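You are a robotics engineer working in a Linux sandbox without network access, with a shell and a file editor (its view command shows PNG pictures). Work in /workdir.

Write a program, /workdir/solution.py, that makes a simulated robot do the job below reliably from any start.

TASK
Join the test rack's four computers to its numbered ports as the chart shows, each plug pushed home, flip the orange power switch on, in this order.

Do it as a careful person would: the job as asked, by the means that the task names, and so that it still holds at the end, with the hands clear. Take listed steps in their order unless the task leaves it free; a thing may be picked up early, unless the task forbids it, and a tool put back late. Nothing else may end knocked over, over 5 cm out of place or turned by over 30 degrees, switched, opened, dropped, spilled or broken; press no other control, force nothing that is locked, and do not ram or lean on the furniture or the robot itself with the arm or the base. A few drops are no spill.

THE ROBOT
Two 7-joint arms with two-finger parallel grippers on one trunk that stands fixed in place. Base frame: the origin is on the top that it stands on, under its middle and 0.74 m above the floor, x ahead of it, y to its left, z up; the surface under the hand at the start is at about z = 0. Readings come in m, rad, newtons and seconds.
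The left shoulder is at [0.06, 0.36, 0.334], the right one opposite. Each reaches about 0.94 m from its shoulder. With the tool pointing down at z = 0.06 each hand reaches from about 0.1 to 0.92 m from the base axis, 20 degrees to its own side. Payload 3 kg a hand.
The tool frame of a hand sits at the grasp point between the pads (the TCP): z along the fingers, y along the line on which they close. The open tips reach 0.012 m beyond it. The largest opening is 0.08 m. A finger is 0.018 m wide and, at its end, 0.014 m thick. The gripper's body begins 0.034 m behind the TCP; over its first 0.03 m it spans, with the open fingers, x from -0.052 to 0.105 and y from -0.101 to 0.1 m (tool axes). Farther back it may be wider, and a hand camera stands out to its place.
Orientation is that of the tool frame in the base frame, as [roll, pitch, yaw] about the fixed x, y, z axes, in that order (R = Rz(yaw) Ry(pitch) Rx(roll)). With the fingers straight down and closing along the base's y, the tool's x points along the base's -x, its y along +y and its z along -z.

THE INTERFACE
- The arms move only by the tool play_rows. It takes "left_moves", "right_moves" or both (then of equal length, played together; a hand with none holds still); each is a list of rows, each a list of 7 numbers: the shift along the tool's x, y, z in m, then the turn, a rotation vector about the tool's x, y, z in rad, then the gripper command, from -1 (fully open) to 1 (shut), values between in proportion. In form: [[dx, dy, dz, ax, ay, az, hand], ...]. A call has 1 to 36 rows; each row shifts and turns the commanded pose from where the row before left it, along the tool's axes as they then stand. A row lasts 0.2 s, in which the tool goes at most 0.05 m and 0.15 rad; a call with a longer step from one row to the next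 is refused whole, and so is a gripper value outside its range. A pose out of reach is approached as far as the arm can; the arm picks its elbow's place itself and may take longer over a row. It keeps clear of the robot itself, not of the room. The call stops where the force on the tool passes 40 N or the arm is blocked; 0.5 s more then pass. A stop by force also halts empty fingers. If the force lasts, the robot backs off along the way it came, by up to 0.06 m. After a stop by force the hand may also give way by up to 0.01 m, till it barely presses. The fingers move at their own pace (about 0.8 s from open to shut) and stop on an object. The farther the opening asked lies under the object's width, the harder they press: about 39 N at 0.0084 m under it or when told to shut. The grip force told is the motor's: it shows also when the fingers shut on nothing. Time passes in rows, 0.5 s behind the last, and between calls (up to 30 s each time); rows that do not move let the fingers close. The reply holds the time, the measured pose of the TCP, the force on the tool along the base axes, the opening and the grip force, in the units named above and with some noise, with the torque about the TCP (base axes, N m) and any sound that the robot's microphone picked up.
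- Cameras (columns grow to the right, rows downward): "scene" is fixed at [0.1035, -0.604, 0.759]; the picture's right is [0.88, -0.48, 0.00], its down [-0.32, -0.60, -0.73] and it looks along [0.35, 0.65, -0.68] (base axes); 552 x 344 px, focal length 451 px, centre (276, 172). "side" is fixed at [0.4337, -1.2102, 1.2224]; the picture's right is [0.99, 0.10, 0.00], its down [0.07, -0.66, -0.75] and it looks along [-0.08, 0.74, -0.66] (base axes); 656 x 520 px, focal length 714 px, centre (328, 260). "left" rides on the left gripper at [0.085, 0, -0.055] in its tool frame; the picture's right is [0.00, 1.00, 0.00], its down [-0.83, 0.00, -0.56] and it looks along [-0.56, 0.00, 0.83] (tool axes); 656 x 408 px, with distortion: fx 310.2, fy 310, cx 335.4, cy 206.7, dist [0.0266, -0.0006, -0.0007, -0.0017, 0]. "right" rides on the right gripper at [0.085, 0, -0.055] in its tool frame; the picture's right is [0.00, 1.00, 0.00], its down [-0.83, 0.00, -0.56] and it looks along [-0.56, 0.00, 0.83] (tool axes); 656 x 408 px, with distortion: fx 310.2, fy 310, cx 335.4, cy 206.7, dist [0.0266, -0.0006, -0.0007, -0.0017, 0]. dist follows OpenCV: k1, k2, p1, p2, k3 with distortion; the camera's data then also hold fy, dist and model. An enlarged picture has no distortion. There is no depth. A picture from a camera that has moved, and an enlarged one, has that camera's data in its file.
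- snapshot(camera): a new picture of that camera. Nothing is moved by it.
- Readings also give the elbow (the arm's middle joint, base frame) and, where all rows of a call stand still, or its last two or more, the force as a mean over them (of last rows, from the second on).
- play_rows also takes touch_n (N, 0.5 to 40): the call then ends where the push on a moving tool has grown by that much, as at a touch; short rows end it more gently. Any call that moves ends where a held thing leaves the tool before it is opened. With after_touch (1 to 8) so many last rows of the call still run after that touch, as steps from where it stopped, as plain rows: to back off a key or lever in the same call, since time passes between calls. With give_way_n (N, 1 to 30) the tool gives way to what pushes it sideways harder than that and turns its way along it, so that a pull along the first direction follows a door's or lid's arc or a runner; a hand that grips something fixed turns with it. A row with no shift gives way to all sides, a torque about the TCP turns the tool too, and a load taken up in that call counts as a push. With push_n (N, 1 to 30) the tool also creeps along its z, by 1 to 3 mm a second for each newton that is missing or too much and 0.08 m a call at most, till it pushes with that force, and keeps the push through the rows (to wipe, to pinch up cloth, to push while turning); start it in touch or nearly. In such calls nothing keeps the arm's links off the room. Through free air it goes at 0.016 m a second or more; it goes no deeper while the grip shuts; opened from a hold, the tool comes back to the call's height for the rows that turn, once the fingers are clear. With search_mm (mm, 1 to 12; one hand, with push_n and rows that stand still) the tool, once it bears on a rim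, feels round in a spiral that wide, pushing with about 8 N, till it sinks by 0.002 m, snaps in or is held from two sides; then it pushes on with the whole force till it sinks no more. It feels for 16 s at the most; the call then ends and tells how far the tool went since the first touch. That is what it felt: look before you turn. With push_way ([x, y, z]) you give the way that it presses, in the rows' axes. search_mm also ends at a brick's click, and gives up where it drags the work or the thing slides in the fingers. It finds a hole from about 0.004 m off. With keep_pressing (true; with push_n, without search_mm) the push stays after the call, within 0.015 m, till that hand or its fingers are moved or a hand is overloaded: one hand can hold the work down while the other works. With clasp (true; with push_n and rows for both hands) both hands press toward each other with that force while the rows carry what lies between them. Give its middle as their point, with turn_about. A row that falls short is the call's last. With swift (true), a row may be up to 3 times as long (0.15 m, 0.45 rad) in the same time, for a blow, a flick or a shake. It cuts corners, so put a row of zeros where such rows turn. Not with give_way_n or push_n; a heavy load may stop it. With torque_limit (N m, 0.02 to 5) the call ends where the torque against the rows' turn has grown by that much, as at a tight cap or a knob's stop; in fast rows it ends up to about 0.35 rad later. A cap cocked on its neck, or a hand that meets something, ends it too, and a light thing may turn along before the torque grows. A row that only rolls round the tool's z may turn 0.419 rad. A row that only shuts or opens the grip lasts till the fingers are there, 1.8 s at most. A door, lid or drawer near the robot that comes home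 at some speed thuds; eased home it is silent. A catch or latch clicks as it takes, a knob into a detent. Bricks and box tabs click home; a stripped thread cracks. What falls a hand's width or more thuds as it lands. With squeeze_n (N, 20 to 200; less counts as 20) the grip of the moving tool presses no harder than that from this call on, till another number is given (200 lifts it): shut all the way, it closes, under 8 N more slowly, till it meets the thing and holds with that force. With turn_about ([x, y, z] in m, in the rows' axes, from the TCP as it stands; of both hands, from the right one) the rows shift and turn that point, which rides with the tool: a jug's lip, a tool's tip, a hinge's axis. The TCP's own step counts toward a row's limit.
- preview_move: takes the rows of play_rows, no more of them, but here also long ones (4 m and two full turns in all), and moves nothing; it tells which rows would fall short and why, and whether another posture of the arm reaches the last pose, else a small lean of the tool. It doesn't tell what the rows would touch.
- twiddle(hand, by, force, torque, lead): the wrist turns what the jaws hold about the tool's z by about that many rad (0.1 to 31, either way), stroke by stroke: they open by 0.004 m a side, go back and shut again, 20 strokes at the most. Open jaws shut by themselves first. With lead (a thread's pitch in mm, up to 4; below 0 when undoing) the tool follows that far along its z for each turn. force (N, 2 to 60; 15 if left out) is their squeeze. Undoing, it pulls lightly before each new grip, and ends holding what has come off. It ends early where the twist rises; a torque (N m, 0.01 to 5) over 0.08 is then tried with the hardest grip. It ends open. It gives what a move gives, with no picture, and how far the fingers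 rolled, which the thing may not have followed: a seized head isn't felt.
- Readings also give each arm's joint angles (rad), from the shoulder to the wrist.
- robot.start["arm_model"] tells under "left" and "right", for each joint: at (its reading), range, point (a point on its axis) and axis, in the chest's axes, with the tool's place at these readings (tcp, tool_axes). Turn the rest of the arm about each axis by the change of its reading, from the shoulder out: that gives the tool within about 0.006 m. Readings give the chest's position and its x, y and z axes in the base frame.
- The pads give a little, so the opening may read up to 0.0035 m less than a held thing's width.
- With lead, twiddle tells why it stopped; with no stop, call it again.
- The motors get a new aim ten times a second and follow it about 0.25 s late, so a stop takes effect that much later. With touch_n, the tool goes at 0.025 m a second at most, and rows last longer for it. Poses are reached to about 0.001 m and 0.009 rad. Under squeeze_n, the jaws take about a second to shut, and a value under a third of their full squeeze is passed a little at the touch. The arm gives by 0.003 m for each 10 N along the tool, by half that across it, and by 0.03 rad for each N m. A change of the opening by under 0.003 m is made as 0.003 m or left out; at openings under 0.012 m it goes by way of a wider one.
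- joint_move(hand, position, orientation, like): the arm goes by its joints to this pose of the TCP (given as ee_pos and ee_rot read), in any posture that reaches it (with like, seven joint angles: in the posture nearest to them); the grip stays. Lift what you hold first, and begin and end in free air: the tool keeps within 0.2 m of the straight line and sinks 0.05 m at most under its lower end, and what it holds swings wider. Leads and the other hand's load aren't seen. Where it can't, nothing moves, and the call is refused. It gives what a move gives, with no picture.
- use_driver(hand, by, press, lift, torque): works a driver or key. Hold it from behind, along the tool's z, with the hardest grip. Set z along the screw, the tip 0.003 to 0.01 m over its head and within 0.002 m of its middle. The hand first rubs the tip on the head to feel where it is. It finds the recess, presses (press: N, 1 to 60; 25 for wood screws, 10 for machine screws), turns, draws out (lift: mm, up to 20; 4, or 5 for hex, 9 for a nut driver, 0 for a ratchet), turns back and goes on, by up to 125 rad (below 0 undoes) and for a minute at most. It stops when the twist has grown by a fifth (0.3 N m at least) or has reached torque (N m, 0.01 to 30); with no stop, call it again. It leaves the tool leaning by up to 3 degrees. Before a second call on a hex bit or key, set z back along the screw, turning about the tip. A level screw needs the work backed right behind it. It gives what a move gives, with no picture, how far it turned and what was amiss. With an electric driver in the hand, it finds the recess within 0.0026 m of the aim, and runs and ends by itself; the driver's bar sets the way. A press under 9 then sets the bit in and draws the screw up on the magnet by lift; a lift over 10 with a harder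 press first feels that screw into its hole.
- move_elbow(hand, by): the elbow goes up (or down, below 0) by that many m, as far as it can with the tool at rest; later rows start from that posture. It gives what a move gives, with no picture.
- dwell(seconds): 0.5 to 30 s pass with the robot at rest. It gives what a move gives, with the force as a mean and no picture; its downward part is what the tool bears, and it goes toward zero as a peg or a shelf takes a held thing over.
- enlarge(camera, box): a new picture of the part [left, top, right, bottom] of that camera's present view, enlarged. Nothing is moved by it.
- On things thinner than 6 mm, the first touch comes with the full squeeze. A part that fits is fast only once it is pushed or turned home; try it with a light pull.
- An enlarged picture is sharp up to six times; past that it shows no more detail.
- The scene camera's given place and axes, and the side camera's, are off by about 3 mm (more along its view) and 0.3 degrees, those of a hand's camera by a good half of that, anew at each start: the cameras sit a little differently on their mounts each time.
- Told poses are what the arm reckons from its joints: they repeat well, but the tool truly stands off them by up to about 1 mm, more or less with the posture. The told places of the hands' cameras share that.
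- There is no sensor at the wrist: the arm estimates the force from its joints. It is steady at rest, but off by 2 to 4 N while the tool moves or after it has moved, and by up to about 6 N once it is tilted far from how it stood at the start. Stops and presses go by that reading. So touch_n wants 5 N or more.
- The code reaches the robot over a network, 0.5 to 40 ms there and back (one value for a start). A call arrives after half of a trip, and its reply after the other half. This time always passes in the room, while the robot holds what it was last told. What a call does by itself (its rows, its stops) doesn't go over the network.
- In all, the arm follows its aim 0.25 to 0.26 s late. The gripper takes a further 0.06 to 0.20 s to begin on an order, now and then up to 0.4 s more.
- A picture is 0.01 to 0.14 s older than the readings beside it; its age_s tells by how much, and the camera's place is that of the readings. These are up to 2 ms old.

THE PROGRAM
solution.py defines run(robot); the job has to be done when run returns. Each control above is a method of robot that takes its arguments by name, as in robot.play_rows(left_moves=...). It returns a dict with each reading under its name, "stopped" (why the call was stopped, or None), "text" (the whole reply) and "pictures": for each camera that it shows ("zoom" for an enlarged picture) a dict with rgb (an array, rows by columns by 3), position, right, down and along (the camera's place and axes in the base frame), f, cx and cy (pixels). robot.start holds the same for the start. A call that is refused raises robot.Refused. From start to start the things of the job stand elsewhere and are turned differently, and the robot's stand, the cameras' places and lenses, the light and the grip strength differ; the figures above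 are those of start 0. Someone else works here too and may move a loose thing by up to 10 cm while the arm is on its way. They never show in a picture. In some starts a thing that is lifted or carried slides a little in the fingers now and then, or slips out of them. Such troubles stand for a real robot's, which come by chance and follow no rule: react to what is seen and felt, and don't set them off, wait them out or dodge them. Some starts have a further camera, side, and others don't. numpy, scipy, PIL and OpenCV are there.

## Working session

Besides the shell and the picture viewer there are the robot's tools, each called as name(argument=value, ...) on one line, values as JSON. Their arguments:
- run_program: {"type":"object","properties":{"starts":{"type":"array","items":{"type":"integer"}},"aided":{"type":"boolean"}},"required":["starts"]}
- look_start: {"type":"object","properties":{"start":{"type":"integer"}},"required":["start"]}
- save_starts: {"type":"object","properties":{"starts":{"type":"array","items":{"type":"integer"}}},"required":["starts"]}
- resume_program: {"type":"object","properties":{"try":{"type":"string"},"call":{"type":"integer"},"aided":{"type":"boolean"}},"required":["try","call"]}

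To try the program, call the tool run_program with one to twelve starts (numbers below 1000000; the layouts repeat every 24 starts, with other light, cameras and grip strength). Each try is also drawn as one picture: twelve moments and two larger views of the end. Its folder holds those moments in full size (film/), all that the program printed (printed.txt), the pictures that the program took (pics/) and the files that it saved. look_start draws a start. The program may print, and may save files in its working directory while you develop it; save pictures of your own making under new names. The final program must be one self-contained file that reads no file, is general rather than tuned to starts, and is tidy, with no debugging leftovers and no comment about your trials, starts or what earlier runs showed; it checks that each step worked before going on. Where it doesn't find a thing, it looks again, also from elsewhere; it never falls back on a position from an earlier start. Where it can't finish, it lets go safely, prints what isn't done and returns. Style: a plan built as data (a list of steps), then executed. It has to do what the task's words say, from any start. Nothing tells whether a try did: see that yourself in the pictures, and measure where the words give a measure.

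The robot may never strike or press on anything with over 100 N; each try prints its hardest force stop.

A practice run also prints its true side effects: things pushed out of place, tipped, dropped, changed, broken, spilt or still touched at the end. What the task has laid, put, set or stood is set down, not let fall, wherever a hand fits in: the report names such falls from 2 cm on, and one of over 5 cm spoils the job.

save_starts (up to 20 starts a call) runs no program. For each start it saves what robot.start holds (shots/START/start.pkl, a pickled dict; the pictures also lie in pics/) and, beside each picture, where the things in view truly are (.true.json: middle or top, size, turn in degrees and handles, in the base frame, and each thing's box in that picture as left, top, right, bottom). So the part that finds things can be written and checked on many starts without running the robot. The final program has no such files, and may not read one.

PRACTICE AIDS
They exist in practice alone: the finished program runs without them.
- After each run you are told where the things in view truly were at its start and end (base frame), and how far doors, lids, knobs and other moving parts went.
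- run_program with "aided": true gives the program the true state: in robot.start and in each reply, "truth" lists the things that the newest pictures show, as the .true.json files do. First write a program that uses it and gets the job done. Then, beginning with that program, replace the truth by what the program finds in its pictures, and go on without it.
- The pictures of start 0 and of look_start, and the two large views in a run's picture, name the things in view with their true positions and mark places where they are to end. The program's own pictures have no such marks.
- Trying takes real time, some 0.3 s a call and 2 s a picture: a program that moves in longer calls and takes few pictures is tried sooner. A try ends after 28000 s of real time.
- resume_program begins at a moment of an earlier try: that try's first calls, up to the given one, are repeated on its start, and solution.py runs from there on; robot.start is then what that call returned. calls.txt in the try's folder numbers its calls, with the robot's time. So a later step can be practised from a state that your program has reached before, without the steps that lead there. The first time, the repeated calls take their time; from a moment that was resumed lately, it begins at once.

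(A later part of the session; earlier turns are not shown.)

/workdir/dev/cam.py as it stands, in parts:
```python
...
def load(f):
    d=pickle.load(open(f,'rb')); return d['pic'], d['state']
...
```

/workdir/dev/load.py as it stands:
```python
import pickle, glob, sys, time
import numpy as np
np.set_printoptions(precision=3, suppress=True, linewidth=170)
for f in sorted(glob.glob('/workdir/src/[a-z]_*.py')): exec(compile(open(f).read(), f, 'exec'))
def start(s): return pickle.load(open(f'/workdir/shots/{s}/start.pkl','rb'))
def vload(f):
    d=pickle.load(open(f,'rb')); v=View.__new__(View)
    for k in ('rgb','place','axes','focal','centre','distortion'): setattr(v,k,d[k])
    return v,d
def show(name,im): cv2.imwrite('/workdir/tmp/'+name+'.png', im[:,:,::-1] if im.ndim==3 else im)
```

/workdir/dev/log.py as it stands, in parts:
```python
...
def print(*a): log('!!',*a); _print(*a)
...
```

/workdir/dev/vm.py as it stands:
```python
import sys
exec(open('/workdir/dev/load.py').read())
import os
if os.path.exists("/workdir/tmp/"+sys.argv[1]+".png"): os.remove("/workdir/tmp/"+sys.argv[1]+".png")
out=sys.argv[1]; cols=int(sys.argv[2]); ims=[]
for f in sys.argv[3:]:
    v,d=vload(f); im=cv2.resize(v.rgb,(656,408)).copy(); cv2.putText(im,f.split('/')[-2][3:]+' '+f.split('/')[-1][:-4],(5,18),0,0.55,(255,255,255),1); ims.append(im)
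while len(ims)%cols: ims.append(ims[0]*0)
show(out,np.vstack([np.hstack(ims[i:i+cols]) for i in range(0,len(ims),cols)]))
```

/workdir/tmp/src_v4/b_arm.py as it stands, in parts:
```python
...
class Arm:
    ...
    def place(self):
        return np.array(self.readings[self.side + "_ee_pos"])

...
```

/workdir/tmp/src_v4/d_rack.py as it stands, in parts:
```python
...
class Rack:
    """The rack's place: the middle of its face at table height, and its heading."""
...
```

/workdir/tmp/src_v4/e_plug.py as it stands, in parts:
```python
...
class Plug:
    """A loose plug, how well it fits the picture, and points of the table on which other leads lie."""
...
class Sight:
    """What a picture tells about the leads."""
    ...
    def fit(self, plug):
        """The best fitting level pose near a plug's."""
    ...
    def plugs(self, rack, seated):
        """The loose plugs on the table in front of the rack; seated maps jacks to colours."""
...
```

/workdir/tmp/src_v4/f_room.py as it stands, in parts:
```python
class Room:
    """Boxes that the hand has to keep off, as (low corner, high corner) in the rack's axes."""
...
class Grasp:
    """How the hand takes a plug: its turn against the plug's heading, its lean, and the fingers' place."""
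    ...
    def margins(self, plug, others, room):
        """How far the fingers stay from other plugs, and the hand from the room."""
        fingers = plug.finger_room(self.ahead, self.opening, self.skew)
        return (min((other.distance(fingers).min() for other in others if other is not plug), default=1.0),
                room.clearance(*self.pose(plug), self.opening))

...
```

run_program(starts=[73,74,75,76,77,78,80,82,89,92,93,94], aided=true)

```text
start 73: the program ran to its end; ended at 489 s after 287 calls; force stops 0; side effects: none; picture: runs/041_start73/film.png
truly, at the start (base frame, m): red patch lead middle [0.212, 0.261, 0.003]; red plug middle [0.23, 0.134, 0.006], turned -162.0 degrees; red plug middle [0.272, 0.148, 0.006], turned -162.0 degrees; yellow patch lead middle [0.369, 0.263, 0.003]; yellow plug middle [0.316, 0.148, 0.006], turned 161.0 degrees; yellow plug middle [0.358, 0.134, 0.006], turned 161.0 degrees; green patch lead middle [0.237, -0.203, 0.003]; green plug middle [0.196, -0.084, 0.006], turned 11.0 degrees; green plug middle [0.239, -0.073, 0.006], turned 10.0 degrees; blue patch lead middle [0.332, -0.18, 0.003]; blue plug middle [0.33, -0.057, 0.006], turned -24.0 degrees; blue plug middle [0.371, -0.074, 0.006], turned -24.0 degrees; orange power switch middle [0.436, -0.021, 0.089], slid to 0.0 (shut 0.0, open 0.016); patch chart middle [0.641, 0.123, 0.187], turned -90.0 degrees; air station hood middle [0.325, -0.32, 0.032], turned -90.0 degrees; scrap tray middle [0.44, -0.412, 0.011], turned -90.0 degrees
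truly, at the end (base frame, m): red patch lead middle [0.298, 0.149, 0.031]; red plug middle [0.403, 0.017, 0.049], turned -90.0 degrees; red plug middle [0.404, 0.281, 0.048], turned -90.0 degrees; yellow patch lead middle [0.281, 0.174, 0.024]; yellow plug middle [0.404, 0.145, 0.048], turned -90.0 degrees; yellow plug middle [0.404, 0.211, 0.048], turned -90.0 degrees; green patch lead middle [0.294, -0.035, 0.027]; green plug middle [0.405, 0.081, 0.048], turned -90.0 degrees; green plug middle [0.404, -0.151, 0.048], turned -90.0 degrees; blue patch lead middle [0.295, -0.079, 0.024]; blue plug middle [0.404, -0.015, 0.048], turned -90.0 degrees; blue plug middle [0.404, -0.081, 0.048], turned -90.0 degrees; orange power switch middle [0.452, -0.021, 0.089], slid to 0.016 (shut 0.0, open 0.016)
truly, parts that move: orange power switch slides from 0 (shut) to 16 (open) mm: 0 at the start, 0 to 16 on the way, 16 at the end
END 8 seated, t=489

start 74: the program ran to its end; ended at 516 s after 289 calls; force stops 0; side effects: none; picture: runs/041_start74/film.png
truly, at the start (base frame, m): red patch lead middle [0.279, 0.269, 0.003]; red plug middle [0.199, 0.169, 0.006], turned 151.0 degrees; red plug middle [0.237, 0.148, 0.006], turned 151.0 degrees; yellow patch lead middle [0.367, 0.256, 0.003]; yellow plug middle [0.307, 0.147, 0.006], turned 154.0 degrees; yellow plug middle [0.346, 0.128, 0.006], turned 154.0 degrees; green patch lead middle [0.214, -0.166, 0.003]; green plug middle [0.19, -0.04, 0.006], turned 1.0 degrees; green plug middle [0.234, -0.04, 0.006], turned 1.0 degrees; blue patch lead middle [0.361, -0.064, 0.003]; blue plug middle [0.337, 0.062, 0.006], turned 1.0 degrees; blue plug middle [0.381, 0.063, 0.006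], turned 1.0 degrees; orange power switch middle [0.436, -0.021, 0.089], slid to 0.0 (shut 0.0, open 0.016); patch chart middle [0.619, 0.062, 0.187], turned -90.0 degrees
truly, at the end (base frame, m): red patch lead middle [0.299, 0.149, 0.031]; red plug middle [0.405, 0.017, 0.048], turned -90.0 degrees; red plug middle [0.404, 0.281, 0.048], turned -90.0 degrees; yellow patch lead middle [0.283, 0.167, 0.023]; yellow plug middle [0.405, 0.145, 0.048], turned -90.0 degrees; yellow plug middle [0.404, 0.211, 0.048], turned -89.0 degrees; green patch lead middle [0.293, -0.035, 0.029]; green plug middle [0.404, 0.081, 0.048], turned -90.0 degrees; green plug middle [0.404, -0.151, 0.048], turned -90.0 degrees; blue patch lead middle [0.281, -0.05, 0.025]; blue plug middle [0.404, -0.015, 0.049], turned -89.0 degrees; blue plug middle [0.404, -0.081, 0.048], turned -90.0 degrees; orange power switch middle [0.452, -0.021, 0.089], slid to 0.016 (shut 0.0, open 0.016)
truly, parts that move: orange power switch slides from 0 (shut) to 16 (open) mm: 0 at the start, 0 to 16 on the way, 16 at the end
END 8 seated, t=516

start 75: the program ran to its end; ended at 460 s after 290 calls; force stops 0; side effects: none; picture: runs/041_start75/film.png
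truly, at the start (base frame, m): red patch lead middle [0.233, 0.209, 0.003]; red plug middle [0.168, 0.099, 0.006], turned 159.0 degrees; red plug middle [0.21, 0.083, 0.006], turned 159.0 degrees; yellow patch lead middle [0.384, 0.301, 0.003]; yellow plug middle [0.317, 0.194, 0.006], turned 154.0 degrees; yellow plug middle [0.356, 0.175, 0.006], turned 154.0 degrees; green patch lead middle [0.295, -0.202, 0.008]; green plug middle [0.279, -0.087, 0.006], turned -2.0 degrees; green plug middle [0.323, -0.089, 0.006], turned -3.0 degrees; blue patch lead middle [0.281, -0.075, 0.003]; blue plug middle [0.282, 0.054, 0.006], turned -10.0 degrees; blue plug middle [0.325, 0.046, 0.006], turned -10.0 degrees; orange power switch middle [0.436, -0.021, 0.089], slid to 0.0 (shut 0.0, open 0.016); patch chart middle [0.618, -0.032, 0.187], turned -91.0 degrees
truly, at the end (base frame, m): red patch lead middle [0.299, 0.149, 0.03]; red plug middle [0.404, 0.017, 0.048], turned -90.0 degrees; red plug middle [0.404, 0.281, 0.048], turned -90.0 degrees; yellow patch lead middle [0.281, 0.179, 0.024]; yellow plug middle [0.404, 0.145, 0.048], turned -90.0 degrees; yellow plug middle [0.404, 0.211, 0.048], turned -90.0 degrees; green patch lead middle [0.297, -0.036, 0.026]; green plug middle [0.404, 0.081, 0.048], turned -90.0 degrees; green plug middle [0.404, -0.151, 0.048], turned -90.0 degrees; blue patch lead middle [0.282, -0.059, 0.024]; blue plug middle [0.404, -0.015, 0.048], turned -90.0 degrees; blue plug middle [0.404, -0.081, 0.048], turned -90.0 degrees; orange power switch middle [0.452, -0.021, 0.089], slid to 0.016 (shut 0.0, open 0.016)
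truly, parts that move: orange power switch slides from 0 (shut) to 16 (open) mm: 0 at the start, 0 to 16 on the way, 16 at the end
plug the green lead into its port: the arm finds no way to that pose
END 8 seated, t=460

start 76: the program ran to its end; ended at 1017 s after 578 calls; force stops 0; side effects: none; picture: runs/041_start76/film.png
truly, at the start (base frame, m): red patch lead middle [0.282, 0.244, 0.003]; red plug middle [0.217, 0.134, 0.006], turned 159.0 degrees; red plug middle [0.258, 0.118, 0.006], turned 159.0 degrees; yellow patch lead middle [0.371, 0.265, 0.003]; yellow plug middle [0.335, 0.141, 0.006], turned 174.0 degrees; yellow plug middle [0.379, 0.136, 0.006], turned 174.0 degrees; green patch lead middle [0.352, -0.208, 0.008]; green plug middle [0.34, -0.097, 0.006], turned -5.0 degrees; green plug middle [0.384, -0.1, 0.006], turned -5.0 degrees; blue patch lead middle [0.301, -0.118, 0.003]; blue plug middle [0.287, 0.009, 0.006], turned -3.0 degrees; blue plug middle [0.331, 0.007, 0.006], turned -3.0 degrees; orange power switch middle [0.436, -0.021, 0.089], slid to 0.0 (shut 0.0, open 0.016); patch chart middle [0.616, 0.09, 0.187], turned -89.0 degrees; air station hood middle [0.325, -0.32, 0.032], turned -90.0 degrees; air station base middle [0.325, -0.32, 0.024], turned -90.0 degrees
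truly, at the end (base frame, m): red patch lead middle [0.3, 0.148, 0.027]; red plug middle [0.405, 0.017, 0.048], turned -90.0 degrees; red plug middle [0.404, 0.281, 0.048], turned -89.0 degrees; yellow patch lead middle [0.282, 0.187, 0.023]; yellow plug middle [0.404, 0.145, 0.048], turned -90.0 degrees; yellow plug middle [0.404, 0.211, 0.048], turned -90.0 degrees; green patch lead middle [0.298, -0.027, 0.028]; green plug middle [0.404, 0.082, 0.048], turned -92.0 degrees; green plug middle [0.404, -0.151, 0.049], turned -90.0 degrees; blue patch lead middle [0.282, -0.045, 0.023]; blue plug middle [0.404, -0.015, 0.048], turned -89.0 degrees; blue plug middle [0.405, -0.081, 0.048], turned -90.0 degrees; orange power switch middle [0.452, -0.021, 0.089], slid to 0.016 (shut 0.0, open 0.016)
truly, parts that move: orange power switch slides from 0 (shut) to 16 (open) mm: 0 at the start, 0 to 16 on the way, 16 at the end
plug the green lead into its computer: the green plug does not lie as it was seen
plug the green lead into its computer: the green plug does not lie as it was seen
plug the green lead into its computer: the green plug does not lie as it was seen
plug the green lead into its computer: the green plug does not lie as it was seen
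plug the green lead into its computer: the green plug does not lie as it was seen
plug the green lead into its computer: the green plug does not lie as it was seen
plug the yellow lead into its port: the green plug does not lie as it was seen
plug the yellow lead into its port: the green plug does not lie as it was seen
plug the yellow lead into its port: the green plug does not lie as it was seen
plug the yellow lead into its port: the green plug does not lie as it was seen
plug the yellow lead into its port: the green plug does not lie as it was seen
plug the yellow lead into its port: the green plug does not lie as it was seen
END 8 seated, t=1017

start 77: the program ran to its end; ended at 422 s after 265 calls; force stops 0; side effects: none; picture: runs/041_start77/film.png
truly, at the start (base frame, m): red patch lead middle [0.274, 0.275, 0.003]; red plug middle [0.219, 0.16, 0.006], turned 164.0 degrees; red plug middle [0.261, 0.148, 0.006], turned 164.0 degrees; yellow patch lead middle [0.368, 0.335, 0.003]; yellow plug middle [0.308, 0.224, 0.006], turned 158.0 degrees; yellow plug middle [0.349, 0.208, 0.006], turned 158.0 degrees; green patch lead middle [0.216, -0.076, 0.003]; green plug middle [0.177, 0.046, 0.006], turned 8.0 degrees; green plug middle [0.22, 0.052, 0.006], turned 8.0 degrees; blue patch lead middle [0.317, -0.001, 0.003]; blue plug middle [0.309, 0.127, 0.006], turned -6.0 degrees; blue plug middle [0.353, 0.123, 0.006], turned -6.0 degrees; orange power switch middle [0.436, 0.029, 0.089], slid to 0.0 (shut 0.0, open 0.016); patch chart middle [0.635, 0.086, 0.187], turned -94.0 degrees; air station hood middle [0.325, -0.27, 0.032], turned -90.0 degrees
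truly, at the end (base frame, m): red patch lead middle [0.3, 0.199, 0.026]; red plug middle [0.404, 0.067, 0.048], turned -90.0 degrees; red plug middle [0.404, 0.331, 0.048], turned -90.0 degrees; yellow patch lead middle [0.282, 0.219, 0.025]; yellow plug middle [0.404, 0.195, 0.048], turned -90.0 degrees; yellow plug middle [0.405, 0.261, 0.048], turned -90.0 degrees; green patch lead middle [0.293, 0.015, 0.029]; green plug middle [0.404, 0.131, 0.048], turned -90.0 degrees; green plug middle [0.404, -0.101, 0.048], turned -91.0 degrees; blue patch lead middle [0.281, -0.001, 0.025]; blue plug middle [0.404, 0.035, 0.048], turned -89.0 degrees; blue plug middle [0.404, -0.031, 0.048], turned -90.0 degrees; orange power switch middle [0.452, 0.029, 0.089], slid to 0.016 (shut 0.0, open 0.016)
truly, parts that move: orange power switch slides from 0 (shut) to 16 (open) mm: 0 at the start, 0 to 16 on the way, 16 at the end
END 8 seated, t=422

start 78: the program ran to its end; ended at 480 s after 299 calls; force stops 0; side effects: none; picture: runs/041_start78/film.png
truly, at the start (base frame, m): red patch lead middle [0.139, 0.14, 0.003]; red plug middle [0.175, 0.017, 0.006], turned -154.0 degrees; red plug middle [0.214, 0.037, 0.006], turned -154.0 degrees; yellow patch lead middle [0.383, 0.167, 0.003]; yellow plug middle [0.34, 0.05, 0.006], turned 162.0 degrees; yellow plug middle [0.382, 0.037, 0.006], turned 162.0 degrees; green patch lead middle [0.246, -0.238, 0.003]; green plug middle [0.197, -0.124, 0.006], turned 21.0 degrees; green plug middle [0.238, -0.108, 0.006], turned 21.0 degrees; blue patch lead middle [0.335, -0.184, 0.003]; blue plug middle [0.286, -0.065, 0.006], turned 13.0 degrees; blue plug middle [0.329, -0.056, 0.006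], turned 13.0 degrees; orange power switch middle [0.436, -0.071, 0.089], slid to 0.0 (shut 0.0, open 0.016); patch chart middle [0.607, -0.003, 0.187], turned -92.0 degrees
truly, at the end (base frame, m): red patch lead middle [0.298, 0.099, 0.031]; red plug middle [0.404, -0.033, 0.049], turned -90.0 degrees; red plug middle [0.404, 0.231, 0.048], turned -90.0 degrees; yellow patch lead middle [0.282, 0.115, 0.024]; yellow plug middle [0.404, 0.095, 0.048], turned -90.0 degrees; yellow plug middle [0.404, 0.161, 0.048], turned -90.0 degrees; green patch lead middle [0.293, -0.081, 0.029]; green plug middle [0.404, 0.031, 0.048], turned -90.0 degrees; green plug middle [0.404, -0.201, 0.048], turned -90.0 degrees; blue patch lead middle [0.281, -0.101, 0.024]; blue plug middle [0.404, -0.065, 0.048], turned -90.0 degrees; blue plug middle [0.404, -0.131, 0.048], turned -90.0 degrees; orange power switch middle [0.452, -0.071, 0.089], slid to 0.016 (shut 0.0, open 0.016)
truly, parts that move: orange power switch slides from 0 (shut) to 16 (open) mm: 0 at the start, 0 to 16 on the way, 16 at the end
END 8 seated, t=480

start 80: the program ran to its end; ended at 519 s after 321 calls; force stops 0; side effects: none; picture: runs/041_start80/film.png
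truly, at the start (base frame, m): red patch lead middle [0.255, 0.36, 0.003]; red plug middle [0.241, 0.233, 0.006], turned -177.0 degrees; red plug middle [0.285, 0.235, 0.006], turned -177.0 degrees; yellow patch lead middle [0.367, 0.363, 0.003]; yellow plug middle [0.329, 0.24, 0.006], turned 173.0 degrees; yellow plug middle [0.373, 0.235, 0.006], turned 173.0 degrees; green patch lead middle [0.24, -0.043, 0.003]; green plug middle [0.176, 0.068, 0.006], turned 20.0 degrees; green plug middle [0.217, 0.083, 0.006], turned 20.0 degrees; blue patch lead middle [0.381, 0.039, 0.003]; blue plug middle [0.335, 0.153, 0.006], turned 23.0 degrees; blue plug middle [0.375, 0.17, 0.006], turned 23.0 degrees; orange power switch middle [0.436, 0.029, 0.089], slid to 0.0 (shut 0.0, open 0.016); patch chart middle [0.651, 0.055, 0.187], turned -89.0 degrees; air station hood middle [0.325, -0.27, 0.032], turned -90.0 degrees
truly, at the end (base frame, m): red patch lead middle [0.3, 0.199, 0.027]; red plug middle [0.404, 0.067, 0.048], turned -90.0 degrees; red plug middle [0.404, 0.331, 0.048], turned -90.0 degrees; yellow patch lead middle [0.281, 0.224, 0.026]; yellow plug middle [0.404, 0.195, 0.048], turned -90.0 degrees; yellow plug middle [0.404, 0.261, 0.048], turned -90.0 degrees; green patch lead middle [0.293, 0.015, 0.029]; green plug middle [0.404, 0.131, 0.049], turned -90.0 degrees; green plug middle [0.404, -0.101, 0.048], turned -90.0 degrees; blue patch lead middle [0.283, 0.02, 0.024]; blue plug middle [0.404, 0.035, 0.048], turned -89.0 degrees; blue plug middle [0.404, -0.031, 0.048], turned -90.0 degrees; orange power switch middle [0.452, 0.029, 0.089], slid to 0.016 (shut 0.0, open 0.016)
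truly, parts that move: orange power switch slides from 0 (shut) to 16 (open) mm: 0 at the start, 0 to 16 on the way, 16 at the end
END 8 seated, t=519

start 82: the program ran to its end; ended at 622 s after 366 calls; force stops 0; side effects: none; picture: runs/041_start82/film.png
truly, at the start (base frame, m): red patch lead middle [0.289, 0.208, 0.003]; red plug middle [0.22, 0.1, 0.006], turned 158.0 degrees; red plug middle [0.261, 0.083, 0.006], turned 157.0 degrees; yellow patch lead middle [0.375, 0.224, 0.003]; yellow plug middle [0.333, 0.107, 0.006], turned 164.0 degrees; yellow plug middle [0.375, 0.094, 0.006], turned 164.0 degrees; green patch lead middle [0.159, -0.148, 0.003]; green plug middle [0.2, -0.027, 0.006], turned -29.0 degrees; green plug middle [0.239, -0.048, 0.006], turned -29.0 degrees; blue patch lead middle [0.329, -0.187, 0.003]; blue plug middle [0.309, -0.074, 0.006], turned -3.0 degrees; blue plug middle [0.353, -0.077, 0.006], turned -3.0 degrees; orange power switch middle [0.436, -0.021, 0.089], slid to 0.0 (shut 0.0, open 0.016); patch chart middle [0.625, 0.008, 0.187], turned -91.0 degrees; scrap tray middle [0.44, -0.412, 0.011], turned -90.0 degrees; air station hood middle [0.325, -0.32, 0.032], turned -90.0 degrees
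truly, at the end (base frame, m): red patch lead middle [0.299, 0.15, 0.03]; red plug middle [0.405, 0.017, 0.048], turned -90.0 degrees; red plug middle [0.404, 0.281, 0.048], turned -90.0 degrees; yellow patch lead middle [0.283, 0.168, 0.023]; yellow plug middle [0.404, 0.145, 0.048], turned -90.0 degrees; yellow plug middle [0.404, 0.211, 0.048], turned -90.0 degrees; green patch lead middle [0.294, -0.035, 0.026]; green plug middle [0.404, 0.081, 0.048], turned -90.0 degrees; green plug middle [0.404, -0.151, 0.048], turned -90.0 degrees; blue patch lead middle [0.295, -0.054, 0.023]; blue plug middle [0.404, -0.015, 0.049], turned -89.0 degrees; blue plug middle [0.404, -0.081, 0.049], turned -90.0 degrees; orange power switch middle [0.452, -0.021, 0.089], slid to 0.016 (shut 0.0, open 0.016)
truly, parts that move: orange power switch slides from 0 (shut) to 16 (open) mm: 0 at the start, 0 to 16 on the way, 16 at the end
END 8 seated, t=622

start 89: the program ran to its end; ended at 577 s after 342 calls; force stops 0; side effects: none; picture: runs/041_start89/film.png
truly, at the start (base frame, m): red patch lead middle [0.123, 0.148, 0.003]; red plug middle [0.181, 0.033, 0.006], turned -143.0 degrees; red plug middle [0.216, 0.059, 0.006], turned -144.0 degrees; yellow patch lead middle [0.273, 0.215, 0.003]; yellow plug middle [0.265, 0.087, 0.006], turned -173.0 degrees; yellow plug middle [0.308, 0.092, 0.006], turned -174.0 degrees; green patch lead middle [0.202, -0.21, 0.003]; green plug middle [0.156, -0.081, 0.006], turned 14.0 degrees; green plug middle [0.192, -0.094, 0.006], turned 18.0 degrees; blue patch lead middle [0.256, -0.181, 0.004]; blue plug middle [0.276, -0.057, 0.006], turned -20.0 degrees; blue plug middle [0.318, -0.066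, 0.006], turned -21.0 degrees; orange power switch middle [0.386, -0.071, 0.089], slid to 0.0 (shut 0.0, open 0.016); patch chart middle [0.559, -0.089, 0.187], turned -90.0 degrees
truly, at the end (base frame, m): red patch lead middle [0.248, 0.099, 0.031]; red plug middle [0.354, -0.033, 0.048], turned -90.0 degrees; red plug middle [0.354, 0.231, 0.048], turned -90.0 degrees; yellow patch lead middle [0.231, 0.128, 0.024]; yellow plug middle [0.354, 0.095, 0.048], turned -90.0 degrees; yellow plug middle [0.354, 0.161, 0.048], turned -90.0 degrees; green patch lead middle [0.244, -0.085, 0.026]; green plug middle [0.354, 0.031, 0.048], turned -90.0 degrees; green plug middle [0.354, -0.201, 0.048], turned -90.0 degrees; blue patch lead middle [0.232, -0.106, 0.024]; blue plug middle [0.354, -0.065, 0.048], turned -90.0 degrees; blue plug middle [0.354, -0.131, 0.048], turned -90.0 degrees; orange power switch middle [0.402, -0.071, 0.089], slid to 0.016 (shut 0.0, open 0.016)
truly, parts that move: orange power switch slides from 0 (shut) to 16 (open) mm: 0 at the start, 0 to 16 on the way, 16 at the end
END 8 seated, t=577

start 92: the program ran to its end; ended at 501 s after 306 calls; force stops 0; side effects: none; picture: runs/041_start92/film.png
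truly, at the start (base frame, m): red patch lead middle [0.172, 0.155, 0.003]; red plug middle [0.183, 0.027, 0.006], turned -165.0 degrees; red plug middle [0.225, 0.038, 0.006], turned -165.0 degrees; yellow patch lead middle [0.317, 0.245, 0.003]; yellow plug middle [0.317, 0.116, 0.006], turned -170.0 degrees; yellow plug middle [0.361, 0.124, 0.006], turned -170.0 degrees; green patch lead middle [0.306, -0.164, 0.004]; green plug middle [0.22, -0.065, 0.006], turned 38.0 degrees; green plug middle [0.249, -0.056, 0.006], turned 41.0 degrees; blue patch lead middle [0.277, -0.093, 0.003]; blue plug middle [0.321, 0.027, 0.006], turned -29.0 degrees; blue plug middle [0.359, 0.005, 0.006], turned -28.0 degrees; orange power switch middle [0.436, -0.071, 0.089], slid to 0.0 (shut 0.0, open 0.016); patch chart middle [0.633, -0.039, 0.187], turned -88.0 degrees
truly, at the end (base frame, m): red patch lead middle [0.298, 0.099, 0.032]; red plug middle [0.404, -0.033, 0.049], turned -90.0 degrees; red plug middle [0.404, 0.231, 0.048], turned -90.0 degrees; yellow patch lead middle [0.281, 0.132, 0.024]; yellow plug middle [0.405, 0.095, 0.048], turned -90.0 degrees; yellow plug middle [0.405, 0.161, 0.048], turned -90.0 degrees; green patch lead middle [0.295, -0.083, 0.03]; green plug middle [0.404, 0.031, 0.048], turned -90.0 degrees; green plug middle [0.404, -0.201, 0.048], turned -90.0 degrees; blue patch lead middle [0.281, -0.1, 0.024]; blue plug middle [0.404, -0.065, 0.048], turned -90.0 degrees; blue plug middle [0.404, -0.131, 0.048], turned -90.0 degrees; orange power switch middle [0.452, -0.071, 0.089], slid to 0.016 (shut 0.0, open 0.016)
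truly, parts that move: orange power switch slides from 0 (shut) to 16 (open) mm: 0 at the start, 0 to 16 on the way, 16 at the end
END 8 seated, t=501

start 93: the program ran to its end; ended at 558 s after 343 calls; force stops 0; side effects: none; picture: runs/041_start93/film.png
truly, at the start (base frame, m): red patch lead middle [0.285, 0.24, 0.003]; red plug middle [0.202, 0.143, 0.006], turned 149.0 degrees; red plug middle [0.239, 0.12, 0.006], turned 149.0 degrees; yellow patch lead middle [0.277, 0.179, 0.006]; yellow plug middle [0.278, 0.048, 0.006], turned -161.0 degrees; yellow plug middle [0.319, 0.062, 0.006], turned -161.0 degrees; green patch lead middle [0.264, -0.192, 0.003]; green plug middle [0.219, -0.072, 0.006], turned 14.0 degrees; green plug middle [0.255, -0.066, 0.006], turned 13.0 degrees; blue patch lead middle [0.31, -0.192, 0.004]; blue plug middle [0.302, -0.063, 0.006], turned -3.0 degrees; blue plug middle [0.344, -0.07, 0.006], turned -2.0 degrees; orange power switch middle [0.436, -0.071, 0.089], slid to 0.0 (shut 0.0, open 0.016); patch chart middle [0.617, 0.075, 0.187], turned -90.0 degrees
truly, at the end (base frame, m): red patch lead middle [0.298, 0.099, 0.032]; red plug middle [0.405, -0.033, 0.048], turned -90.0 degrees; red plug middle [0.404, 0.231, 0.048], turned -90.0 degrees; yellow patch lead middle [0.281, 0.137, 0.026]; yellow plug middle [0.404, 0.095, 0.048], turned -90.0 degrees; yellow plug middle [0.404, 0.161, 0.048], turned -90.0 degrees; green patch lead middle [0.294, -0.088, 0.029]; green plug middle [0.404, 0.031, 0.049], turned -89.0 degrees; green plug middle [0.404, -0.201, 0.048], turned -91.0 degrees; blue patch lead middle [0.302, -0.138, 0.028]; blue plug middle [0.404, -0.065, 0.048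], turned -89.0 degrees; blue plug middle [0.404, -0.131, 0.048], turned -89.0 degrees; orange power switch middle [0.452, -0.071, 0.089], slid to 0.016 (shut 0.0, open 0.016)
truly, parts that move: orange power switch slides from 0 (shut) to 16 (open) mm: 0 at the start, 0 to 16 on the way, 16 at the end
END 8 seated, t=558

start 94: the program ran to its end; ended at 569 s after 348 calls; force stops 0; side effects: none; picture: runs/041_start94/film.png
truly, at the start (base frame, m): red patch lead middle [0.206, 0.283, 0.003]; red plug middle [0.185, 0.156, 0.006], turned -179.0 degrees; red plug middle [0.229, 0.157, 0.006], turned -179.0 degrees; yellow patch lead middle [0.387, 0.287, 0.003]; yellow plug middle [0.334, 0.174, 0.006], turned 157.0 degrees; yellow plug middle [0.374, 0.157, 0.006], turned 157.0 degrees; green patch lead middle [0.294, -0.05, 0.003]; green plug middle [0.231, 0.061, 0.006], turned 21.0 degrees; green plug middle [0.269, 0.075, 0.006], turned 15.0 degrees; blue patch lead middle [0.352, -0.068, 0.004]; blue plug middle [0.337, 0.059, 0.006], turned -2.0 degrees; blue plug middle [0.381, 0.057, 0.006], turned -3.0 degrees; orange power switch middle [0.436, -0.021, 0.089], slid to 0.0 (shut 0.0, open 0.016); patch chart middle [0.635, 0.131, 0.187], turned -92.0 degrees; air station hood middle [0.325, -0.32, 0.032], turned -90.0 degrees
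truly, at the end (base frame, m): red patch lead middle [0.299, 0.149, 0.031]; red plug middle [0.404, 0.017, 0.049], turned -90.0 degrees; red plug middle [0.404, 0.281, 0.048], turned -90.0 degrees; yellow patch lead middle [0.282, 0.172, 0.023]; yellow plug middle [0.404, 0.145, 0.048], turned -90.0 degrees; yellow plug middle [0.404, 0.211, 0.048], turned -90.0 degrees; green patch lead middle [0.295, -0.034, 0.029]; green plug middle [0.404, 0.081, 0.049], turned -89.0 degrees; green plug middle [0.404, -0.151, 0.048], turned -91.0 degrees; blue patch lead middle [0.282, -0.057, 0.023]; blue plug middle [0.404, -0.015, 0.048], turned -90.0 degrees; blue plug middle [0.404, -0.081, 0.048], turned -90.0 degrees; orange power switch middle [0.452, -0.021, 0.089], slid to 0.016 (shut 0.0, open 0.016)
truly, parts that move: orange power switch slides from 0 (shut) to 16 (open) mm: 0 at the start, 0 to 16 on the way, 16 at the end
END 8 seated, t=569
```

```bash
cd /workdir; python dev/sum.py runs/041_* | grep -v "^   !!.*as it was seen" | cut -c1-260 | grep -v "^ *$"; grep -B7 -m3 "^!!" runs/041_start76/log.txt | grep -v "play_\|joint" | cut -c1-250; grep -B9 -m1 "^!!" runs/041_start75/log.txt | cut -c1-200
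```

```text
041_start73 rr@0.07 <ok> g <ok> | [s] [s] [s] [s] yr <ok> b@0.05 <ok> [s] [s] yr <ok> (g:roll) b <ok> g:roll <ok> rr@0.11 <ok2> <click3> END8
041_start74 rr:t0.25 <ok> g@0.07 <ok2> | [s] [s] [s] [s] yr:t0.25 <ok2> b <ok> (r) yr <ok> (g) b <ok2> g <ok> rr:a0 <ok> <click> END8
041_start75 rr:t0.25 <ok> | (g) (b) [s] [s] [s] yr <ok> b:roll <ok> [s] g <ok> yr <ok> b <ok> g REFUSED 
   !!v036 plug the green lead into its port: the arm finds no way to that pose
   gLr <ok> rr <ok> <click> END8
041_start76 rr:t0.25 <ok> | (r) (b) [s] [s] (y) [s] [s] [s] yr@0.04 <ok> (b:a9) (b) b <ok> [s] g:roll 
   g:roll 
   g:roll 
   g:roll 
   g:roll 
   g:roll 
   (r) g:roll 
   g:roll 
   (y:t0.25) g:roll 
   (y:t0.25) g:roll 
   (y:t0.25) g:roll 
   (y:t0.25) g:roll 
   (g) [s] (g:sk0.2:t0.45:roll) b <ok> g@-0.09 <ok> (y:t0.25) (g:sk0.2:t0.45:roll:a-7) rr@0.10 <ok> gr@-0.11 <ok> yr <ok> <click> END8
041_start77 rr:t0.25 <ok> g <ok> | [s] [s] [s] [s] yr <ok> b <ok> (r:t0.25) yr <ok> b <ok> g <ok2> rr <ok> <click> END8
041_start78 rr <ok> g REFUSED REFUSED <ok> | (b) [s] [s] (y) [^] yr <ok> b <ok> yr <ok> (gL) b <ok> gLr <ok> rr <ok> <click> END8
041_start80 rr:t0.25 <ok> g <ok> | [s] [s] (y:sk-0.2:a20) [s] [s] (b) [s] yr <ok> b:a-7 <ok> (r) (r:t0.25) yr <ok> b <ok> g <ok> rr <ok> <click> END8
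041_start82 g <ok2> | (r:t0.25) [s] (r) [s] (y) [s] [s] yr:t0.25 <ok> b <ok> rr:t0.25 <ok> (r) (r) (y:roll) yr <ok> (g) b <ok> g <ok> rr <ok> <click> END8
041_start89 rr <ok> | (gL:sk0.2:t0.25:a9) (gL:t0.25) (y:t0.25:roll) (b:sk-0.2:roll:a-7) [s] [s] yr <ok> b@0.09 <ok> gLr <ok> yr <ok> (gL) b <ok> (r:t0.25) gLr <ok> rr@-0.04 <ok> <click> END8
041_start92 rr@0.07 <ok> | [s] (b:t0.25:roll) (b) [s] [s] yr <ok> b <ok> [s] [s] g:a0 REFUSED REFUSED REFUSED <ok> yr <ok> b <ok> gLr <ok> rr <ok> <click> END8
041_start93 | (gL:t0.25) (g) (y:t0.25) (b) (b) [s] (y:t0.25:roll) yr@0.09 <ok> b@0.09 <ok2> g <ok> rr:t0.25@0.11 <ok> (r) yr <ok> b <ok2> g <ok> rr <ok> <click> END8
041_start94 rr <ok> | (g) (g) [s] [s] [s] [s] yr:t0.25 <ok> b <ok> g <ok2> (r:sk-0.2:a20) (r) (b:roll) yr <ok> (g) b@-0.04 <ok> g:sk0.2 <ok> rr <ok> <click> END8
  PIC v035_loose_plugs b(405,-81,48|0,90) b(224,42,6|80,90) g(292,-79,6|97,90) g(231,-76,6|109,92) r(404,281,48|0,89) r(192,148,6|-90,90) y(404,211,48|0,90) y(245,145,6|-79,90)
< loose_plugs [g(292,-80|96|0.92) y(246,144|-80|0.92) g(231,-76|109|0.92) b(224,41|80|0.95) r(192,148|-91|0.96)]
< next_move M(0.14 g(292,-80|96|0.92) -> g(280,-57|99|0.92) carry)
> take g(292,-80|96|0.92) right [. .] G(sk0.0 t0.05 r-0.12 a-3 o25)
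  PIC v036_take b(405,-81,48|0,90) b(224,42,6|80,90) g(292,-79,6|97,90) g(231,-76,6|109,92) r(404,281,48|0,89) r(192,148,6|-90,90) y(404,211,48|0,90) y(245,145,6|-79,90)
!! plug the green lead into its computer: the green plug does not lie as it was seen
--
  PIC v037_loose_plugs b(405,-81,48|0,90) b(224,42,6|80,90) g(292,-79,6|97,90) g(231,-76,6|109,92) r(404,281,48|0,89) r(192,148,6|-90,90) y(404,211,48|0,90) y(245,145,6|-79,90)
< loose_plugs [g(292,-80|96|0.93) y(246,145|-80|0.94) g(232,-76|108|0.93) b(225,42|79|0.97) r(192,148|-91|0.94)]
< next_move M(0.14 g(292,-80|96|0.93) -> g(280,-57|99|0.93) carry)
> take g(292,-80|96|0.93) right [. .] G(sk0.0 t0.05 r-0.12 a-3 o25)
  PIC v038_take b(405,-81,48|0,90) b(224,42,6|80,90) g(292,-79,6|97,90) g(231,-76,6|109,92) r(404,281,48|0,89) r(192,148,6|-90,90) y(404,211,48|0,90) y(245,145,6|-79,90)
!! plug the green lead into its computer: the green plug does not lie as it was seen
--
  PIC v039_loose_plugs b(405,-81,48|0,90) b(224,42,6|80,90) g(292,-79,6|97,90) g(231,-76,6|109,92) r(404,281,48|0,89) r(192,148,6|-90,90) y(404,211,48|0,90) y(245,145,6|-79,90)
< loose_plugs [g(292,-80|97|0.90) y(246,145|-79|0.92) g(231,-76|109|0.87) b(224,41|80|0.95) r(192,148|-90|0.97)]
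< next_move M(0.14 g(292,-80|97|0.90) -> g(280,-57|100|0.90) carry)
> take g(292,-80|97|0.90) right [. .] G(sk0.0 t0.05 r-0.12 a-3 o25)
  PIC v040_take b(405,-81,48|0,90) b(224,42,6|80,90) g(292,-79,6|97,90) g(231,-76,6|109,92) r(404,281,48|0,89) r(192,148,6|-90,90) y(404,211,48|0,90) y(245,145,6|-79,90)
!! plug the green lead into its computer: the green plug does not lie as it was seen
  353 r play_ 376.8 -14.9 86.3 F -1 2 0 w18.2  
> plug_in green 4
  355 r joint 314.7 64.9 270.1 F -2 -1 -0 w18.2 [0.2, 0.1, 0.7, 2.1, 0.3, 1.2, 0.8] 
  356 r play_ 314.7 64.9 270.0 F -2 -1 -0 w80.2  
  PIC v036_loose_plugs b(404,-15,48|0,89) b(404,-81,48|0,89) g(404,-151,48|0,89) g(166,-105,6|97,90) r(404,281,48|0,90) r(176,118,6|-92,90) y(404,145,49|0,88) y(404,211,48|0,89)
< loose_plugs [r(176,118|-93|0.95) g(166,-105|96|0.92)]
> take g(166,-105|96|0.92) right [. .] G(sk0.0 t0.05 r0.00 a-3 o25)
  363 r play_ 314.7 64.9 270.0 F -2 -1 -0 w24.3  
  REFUSED r joint_move was refused: it found no way there; nothing moved [ 0.166 -0.109  0.074] [-0.69  0.23  1.47  3.01 -1.2   0.21  0.29]
!! plug the green lead into its port: the arm finds no way to that pose
```

```bash
cd /workdir; cat > tmp/t_76.py <<'E'
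exec(open('/workdir/dev/load.py').read())
for f in ('runs/041_start76/v036_take.pkl','runs/041_start76/v038_take.pkl','runs/035_start52/v036_take.pkl'):
    v,d=vload(f); rack=Rack(*d['rack']); s=Sight(v); ps=s.plugs(rack,d['seated'])
    print(f,d['tcp'],[(p.colour,p.place[:2].round(3),round(np.degrees(p.heading)),round(p.score,2)) for p in ps])
    p=s.fit(Plug('green',np.array([0.292,-0.08,0.006]),np.radians(96))); print(p.place,np.degrees(p.heading),p.score)
    g=Grasp(0,0.05,-0.12,-0.003,0.025,False)
    print(g.margins(p,[],Room(rack,d['seated'])), g.margins(Plug('green',np.array([0.292,-0.08,0.006]),np.radians(96)),[],Room(rack,d['seated'])))
E
python tmp/t_76.py; python dev/vm.py m 2 runs/041_start76/v03{5,6}*.pkl
```

```text
runs/041_start76/v036_take.pkl [ 0.291 -0.083  0.074] [('green', array([ 0.231, -0.075]), 109, np.float32(0.98)), ('green', array([ 0.294, -0.087]), -78, np.float32(0.85)), ('blue', array([ 0.417, -0.03 ]), 180, np.float32(0.63))]
[ 0.292 -0.08   0.006] 97.14591559026165 0.81786776
(1.0, np.float64(0.007752999169785724)) (1.0, np.float64(0.007752999169785724))
runs/041_start76/v038_take.pkl [ 0.291 -0.084  0.074] [('green', array([ 0.231, -0.075]), 109, np.float32(0.98)), ('green', array([ 0.294, -0.087]), -78, np.float32(0.84)), ('blue', array([ 0.403, -0.032]), -180, np.float32(0.62))]
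[ 0.291 -0.077  0.006] 93.85140826825946 0.8138099
(1.0, np.float64(0.007752999169785724)) (1.0, np.float64(0.007752999169785724))
runs/035_start52/v036_take.pkl [ 0.294 -0.086  0.074] [('green', array([ 0.235, -0.09 ]), 109, np.float32(0.97)), ('green', array([ 0.298, -0.089]), -60, np.float32(0.81)), ('blue', array([ 0.418, -0.027]), 173, np.float32(0.65))]
[ 0.293 -0.083  0.006] 100.29718346348116 0.83201265
(1.0, np.float64(0.007752999169785724)) (1.0, np.float64(0.007752999169785724))
```

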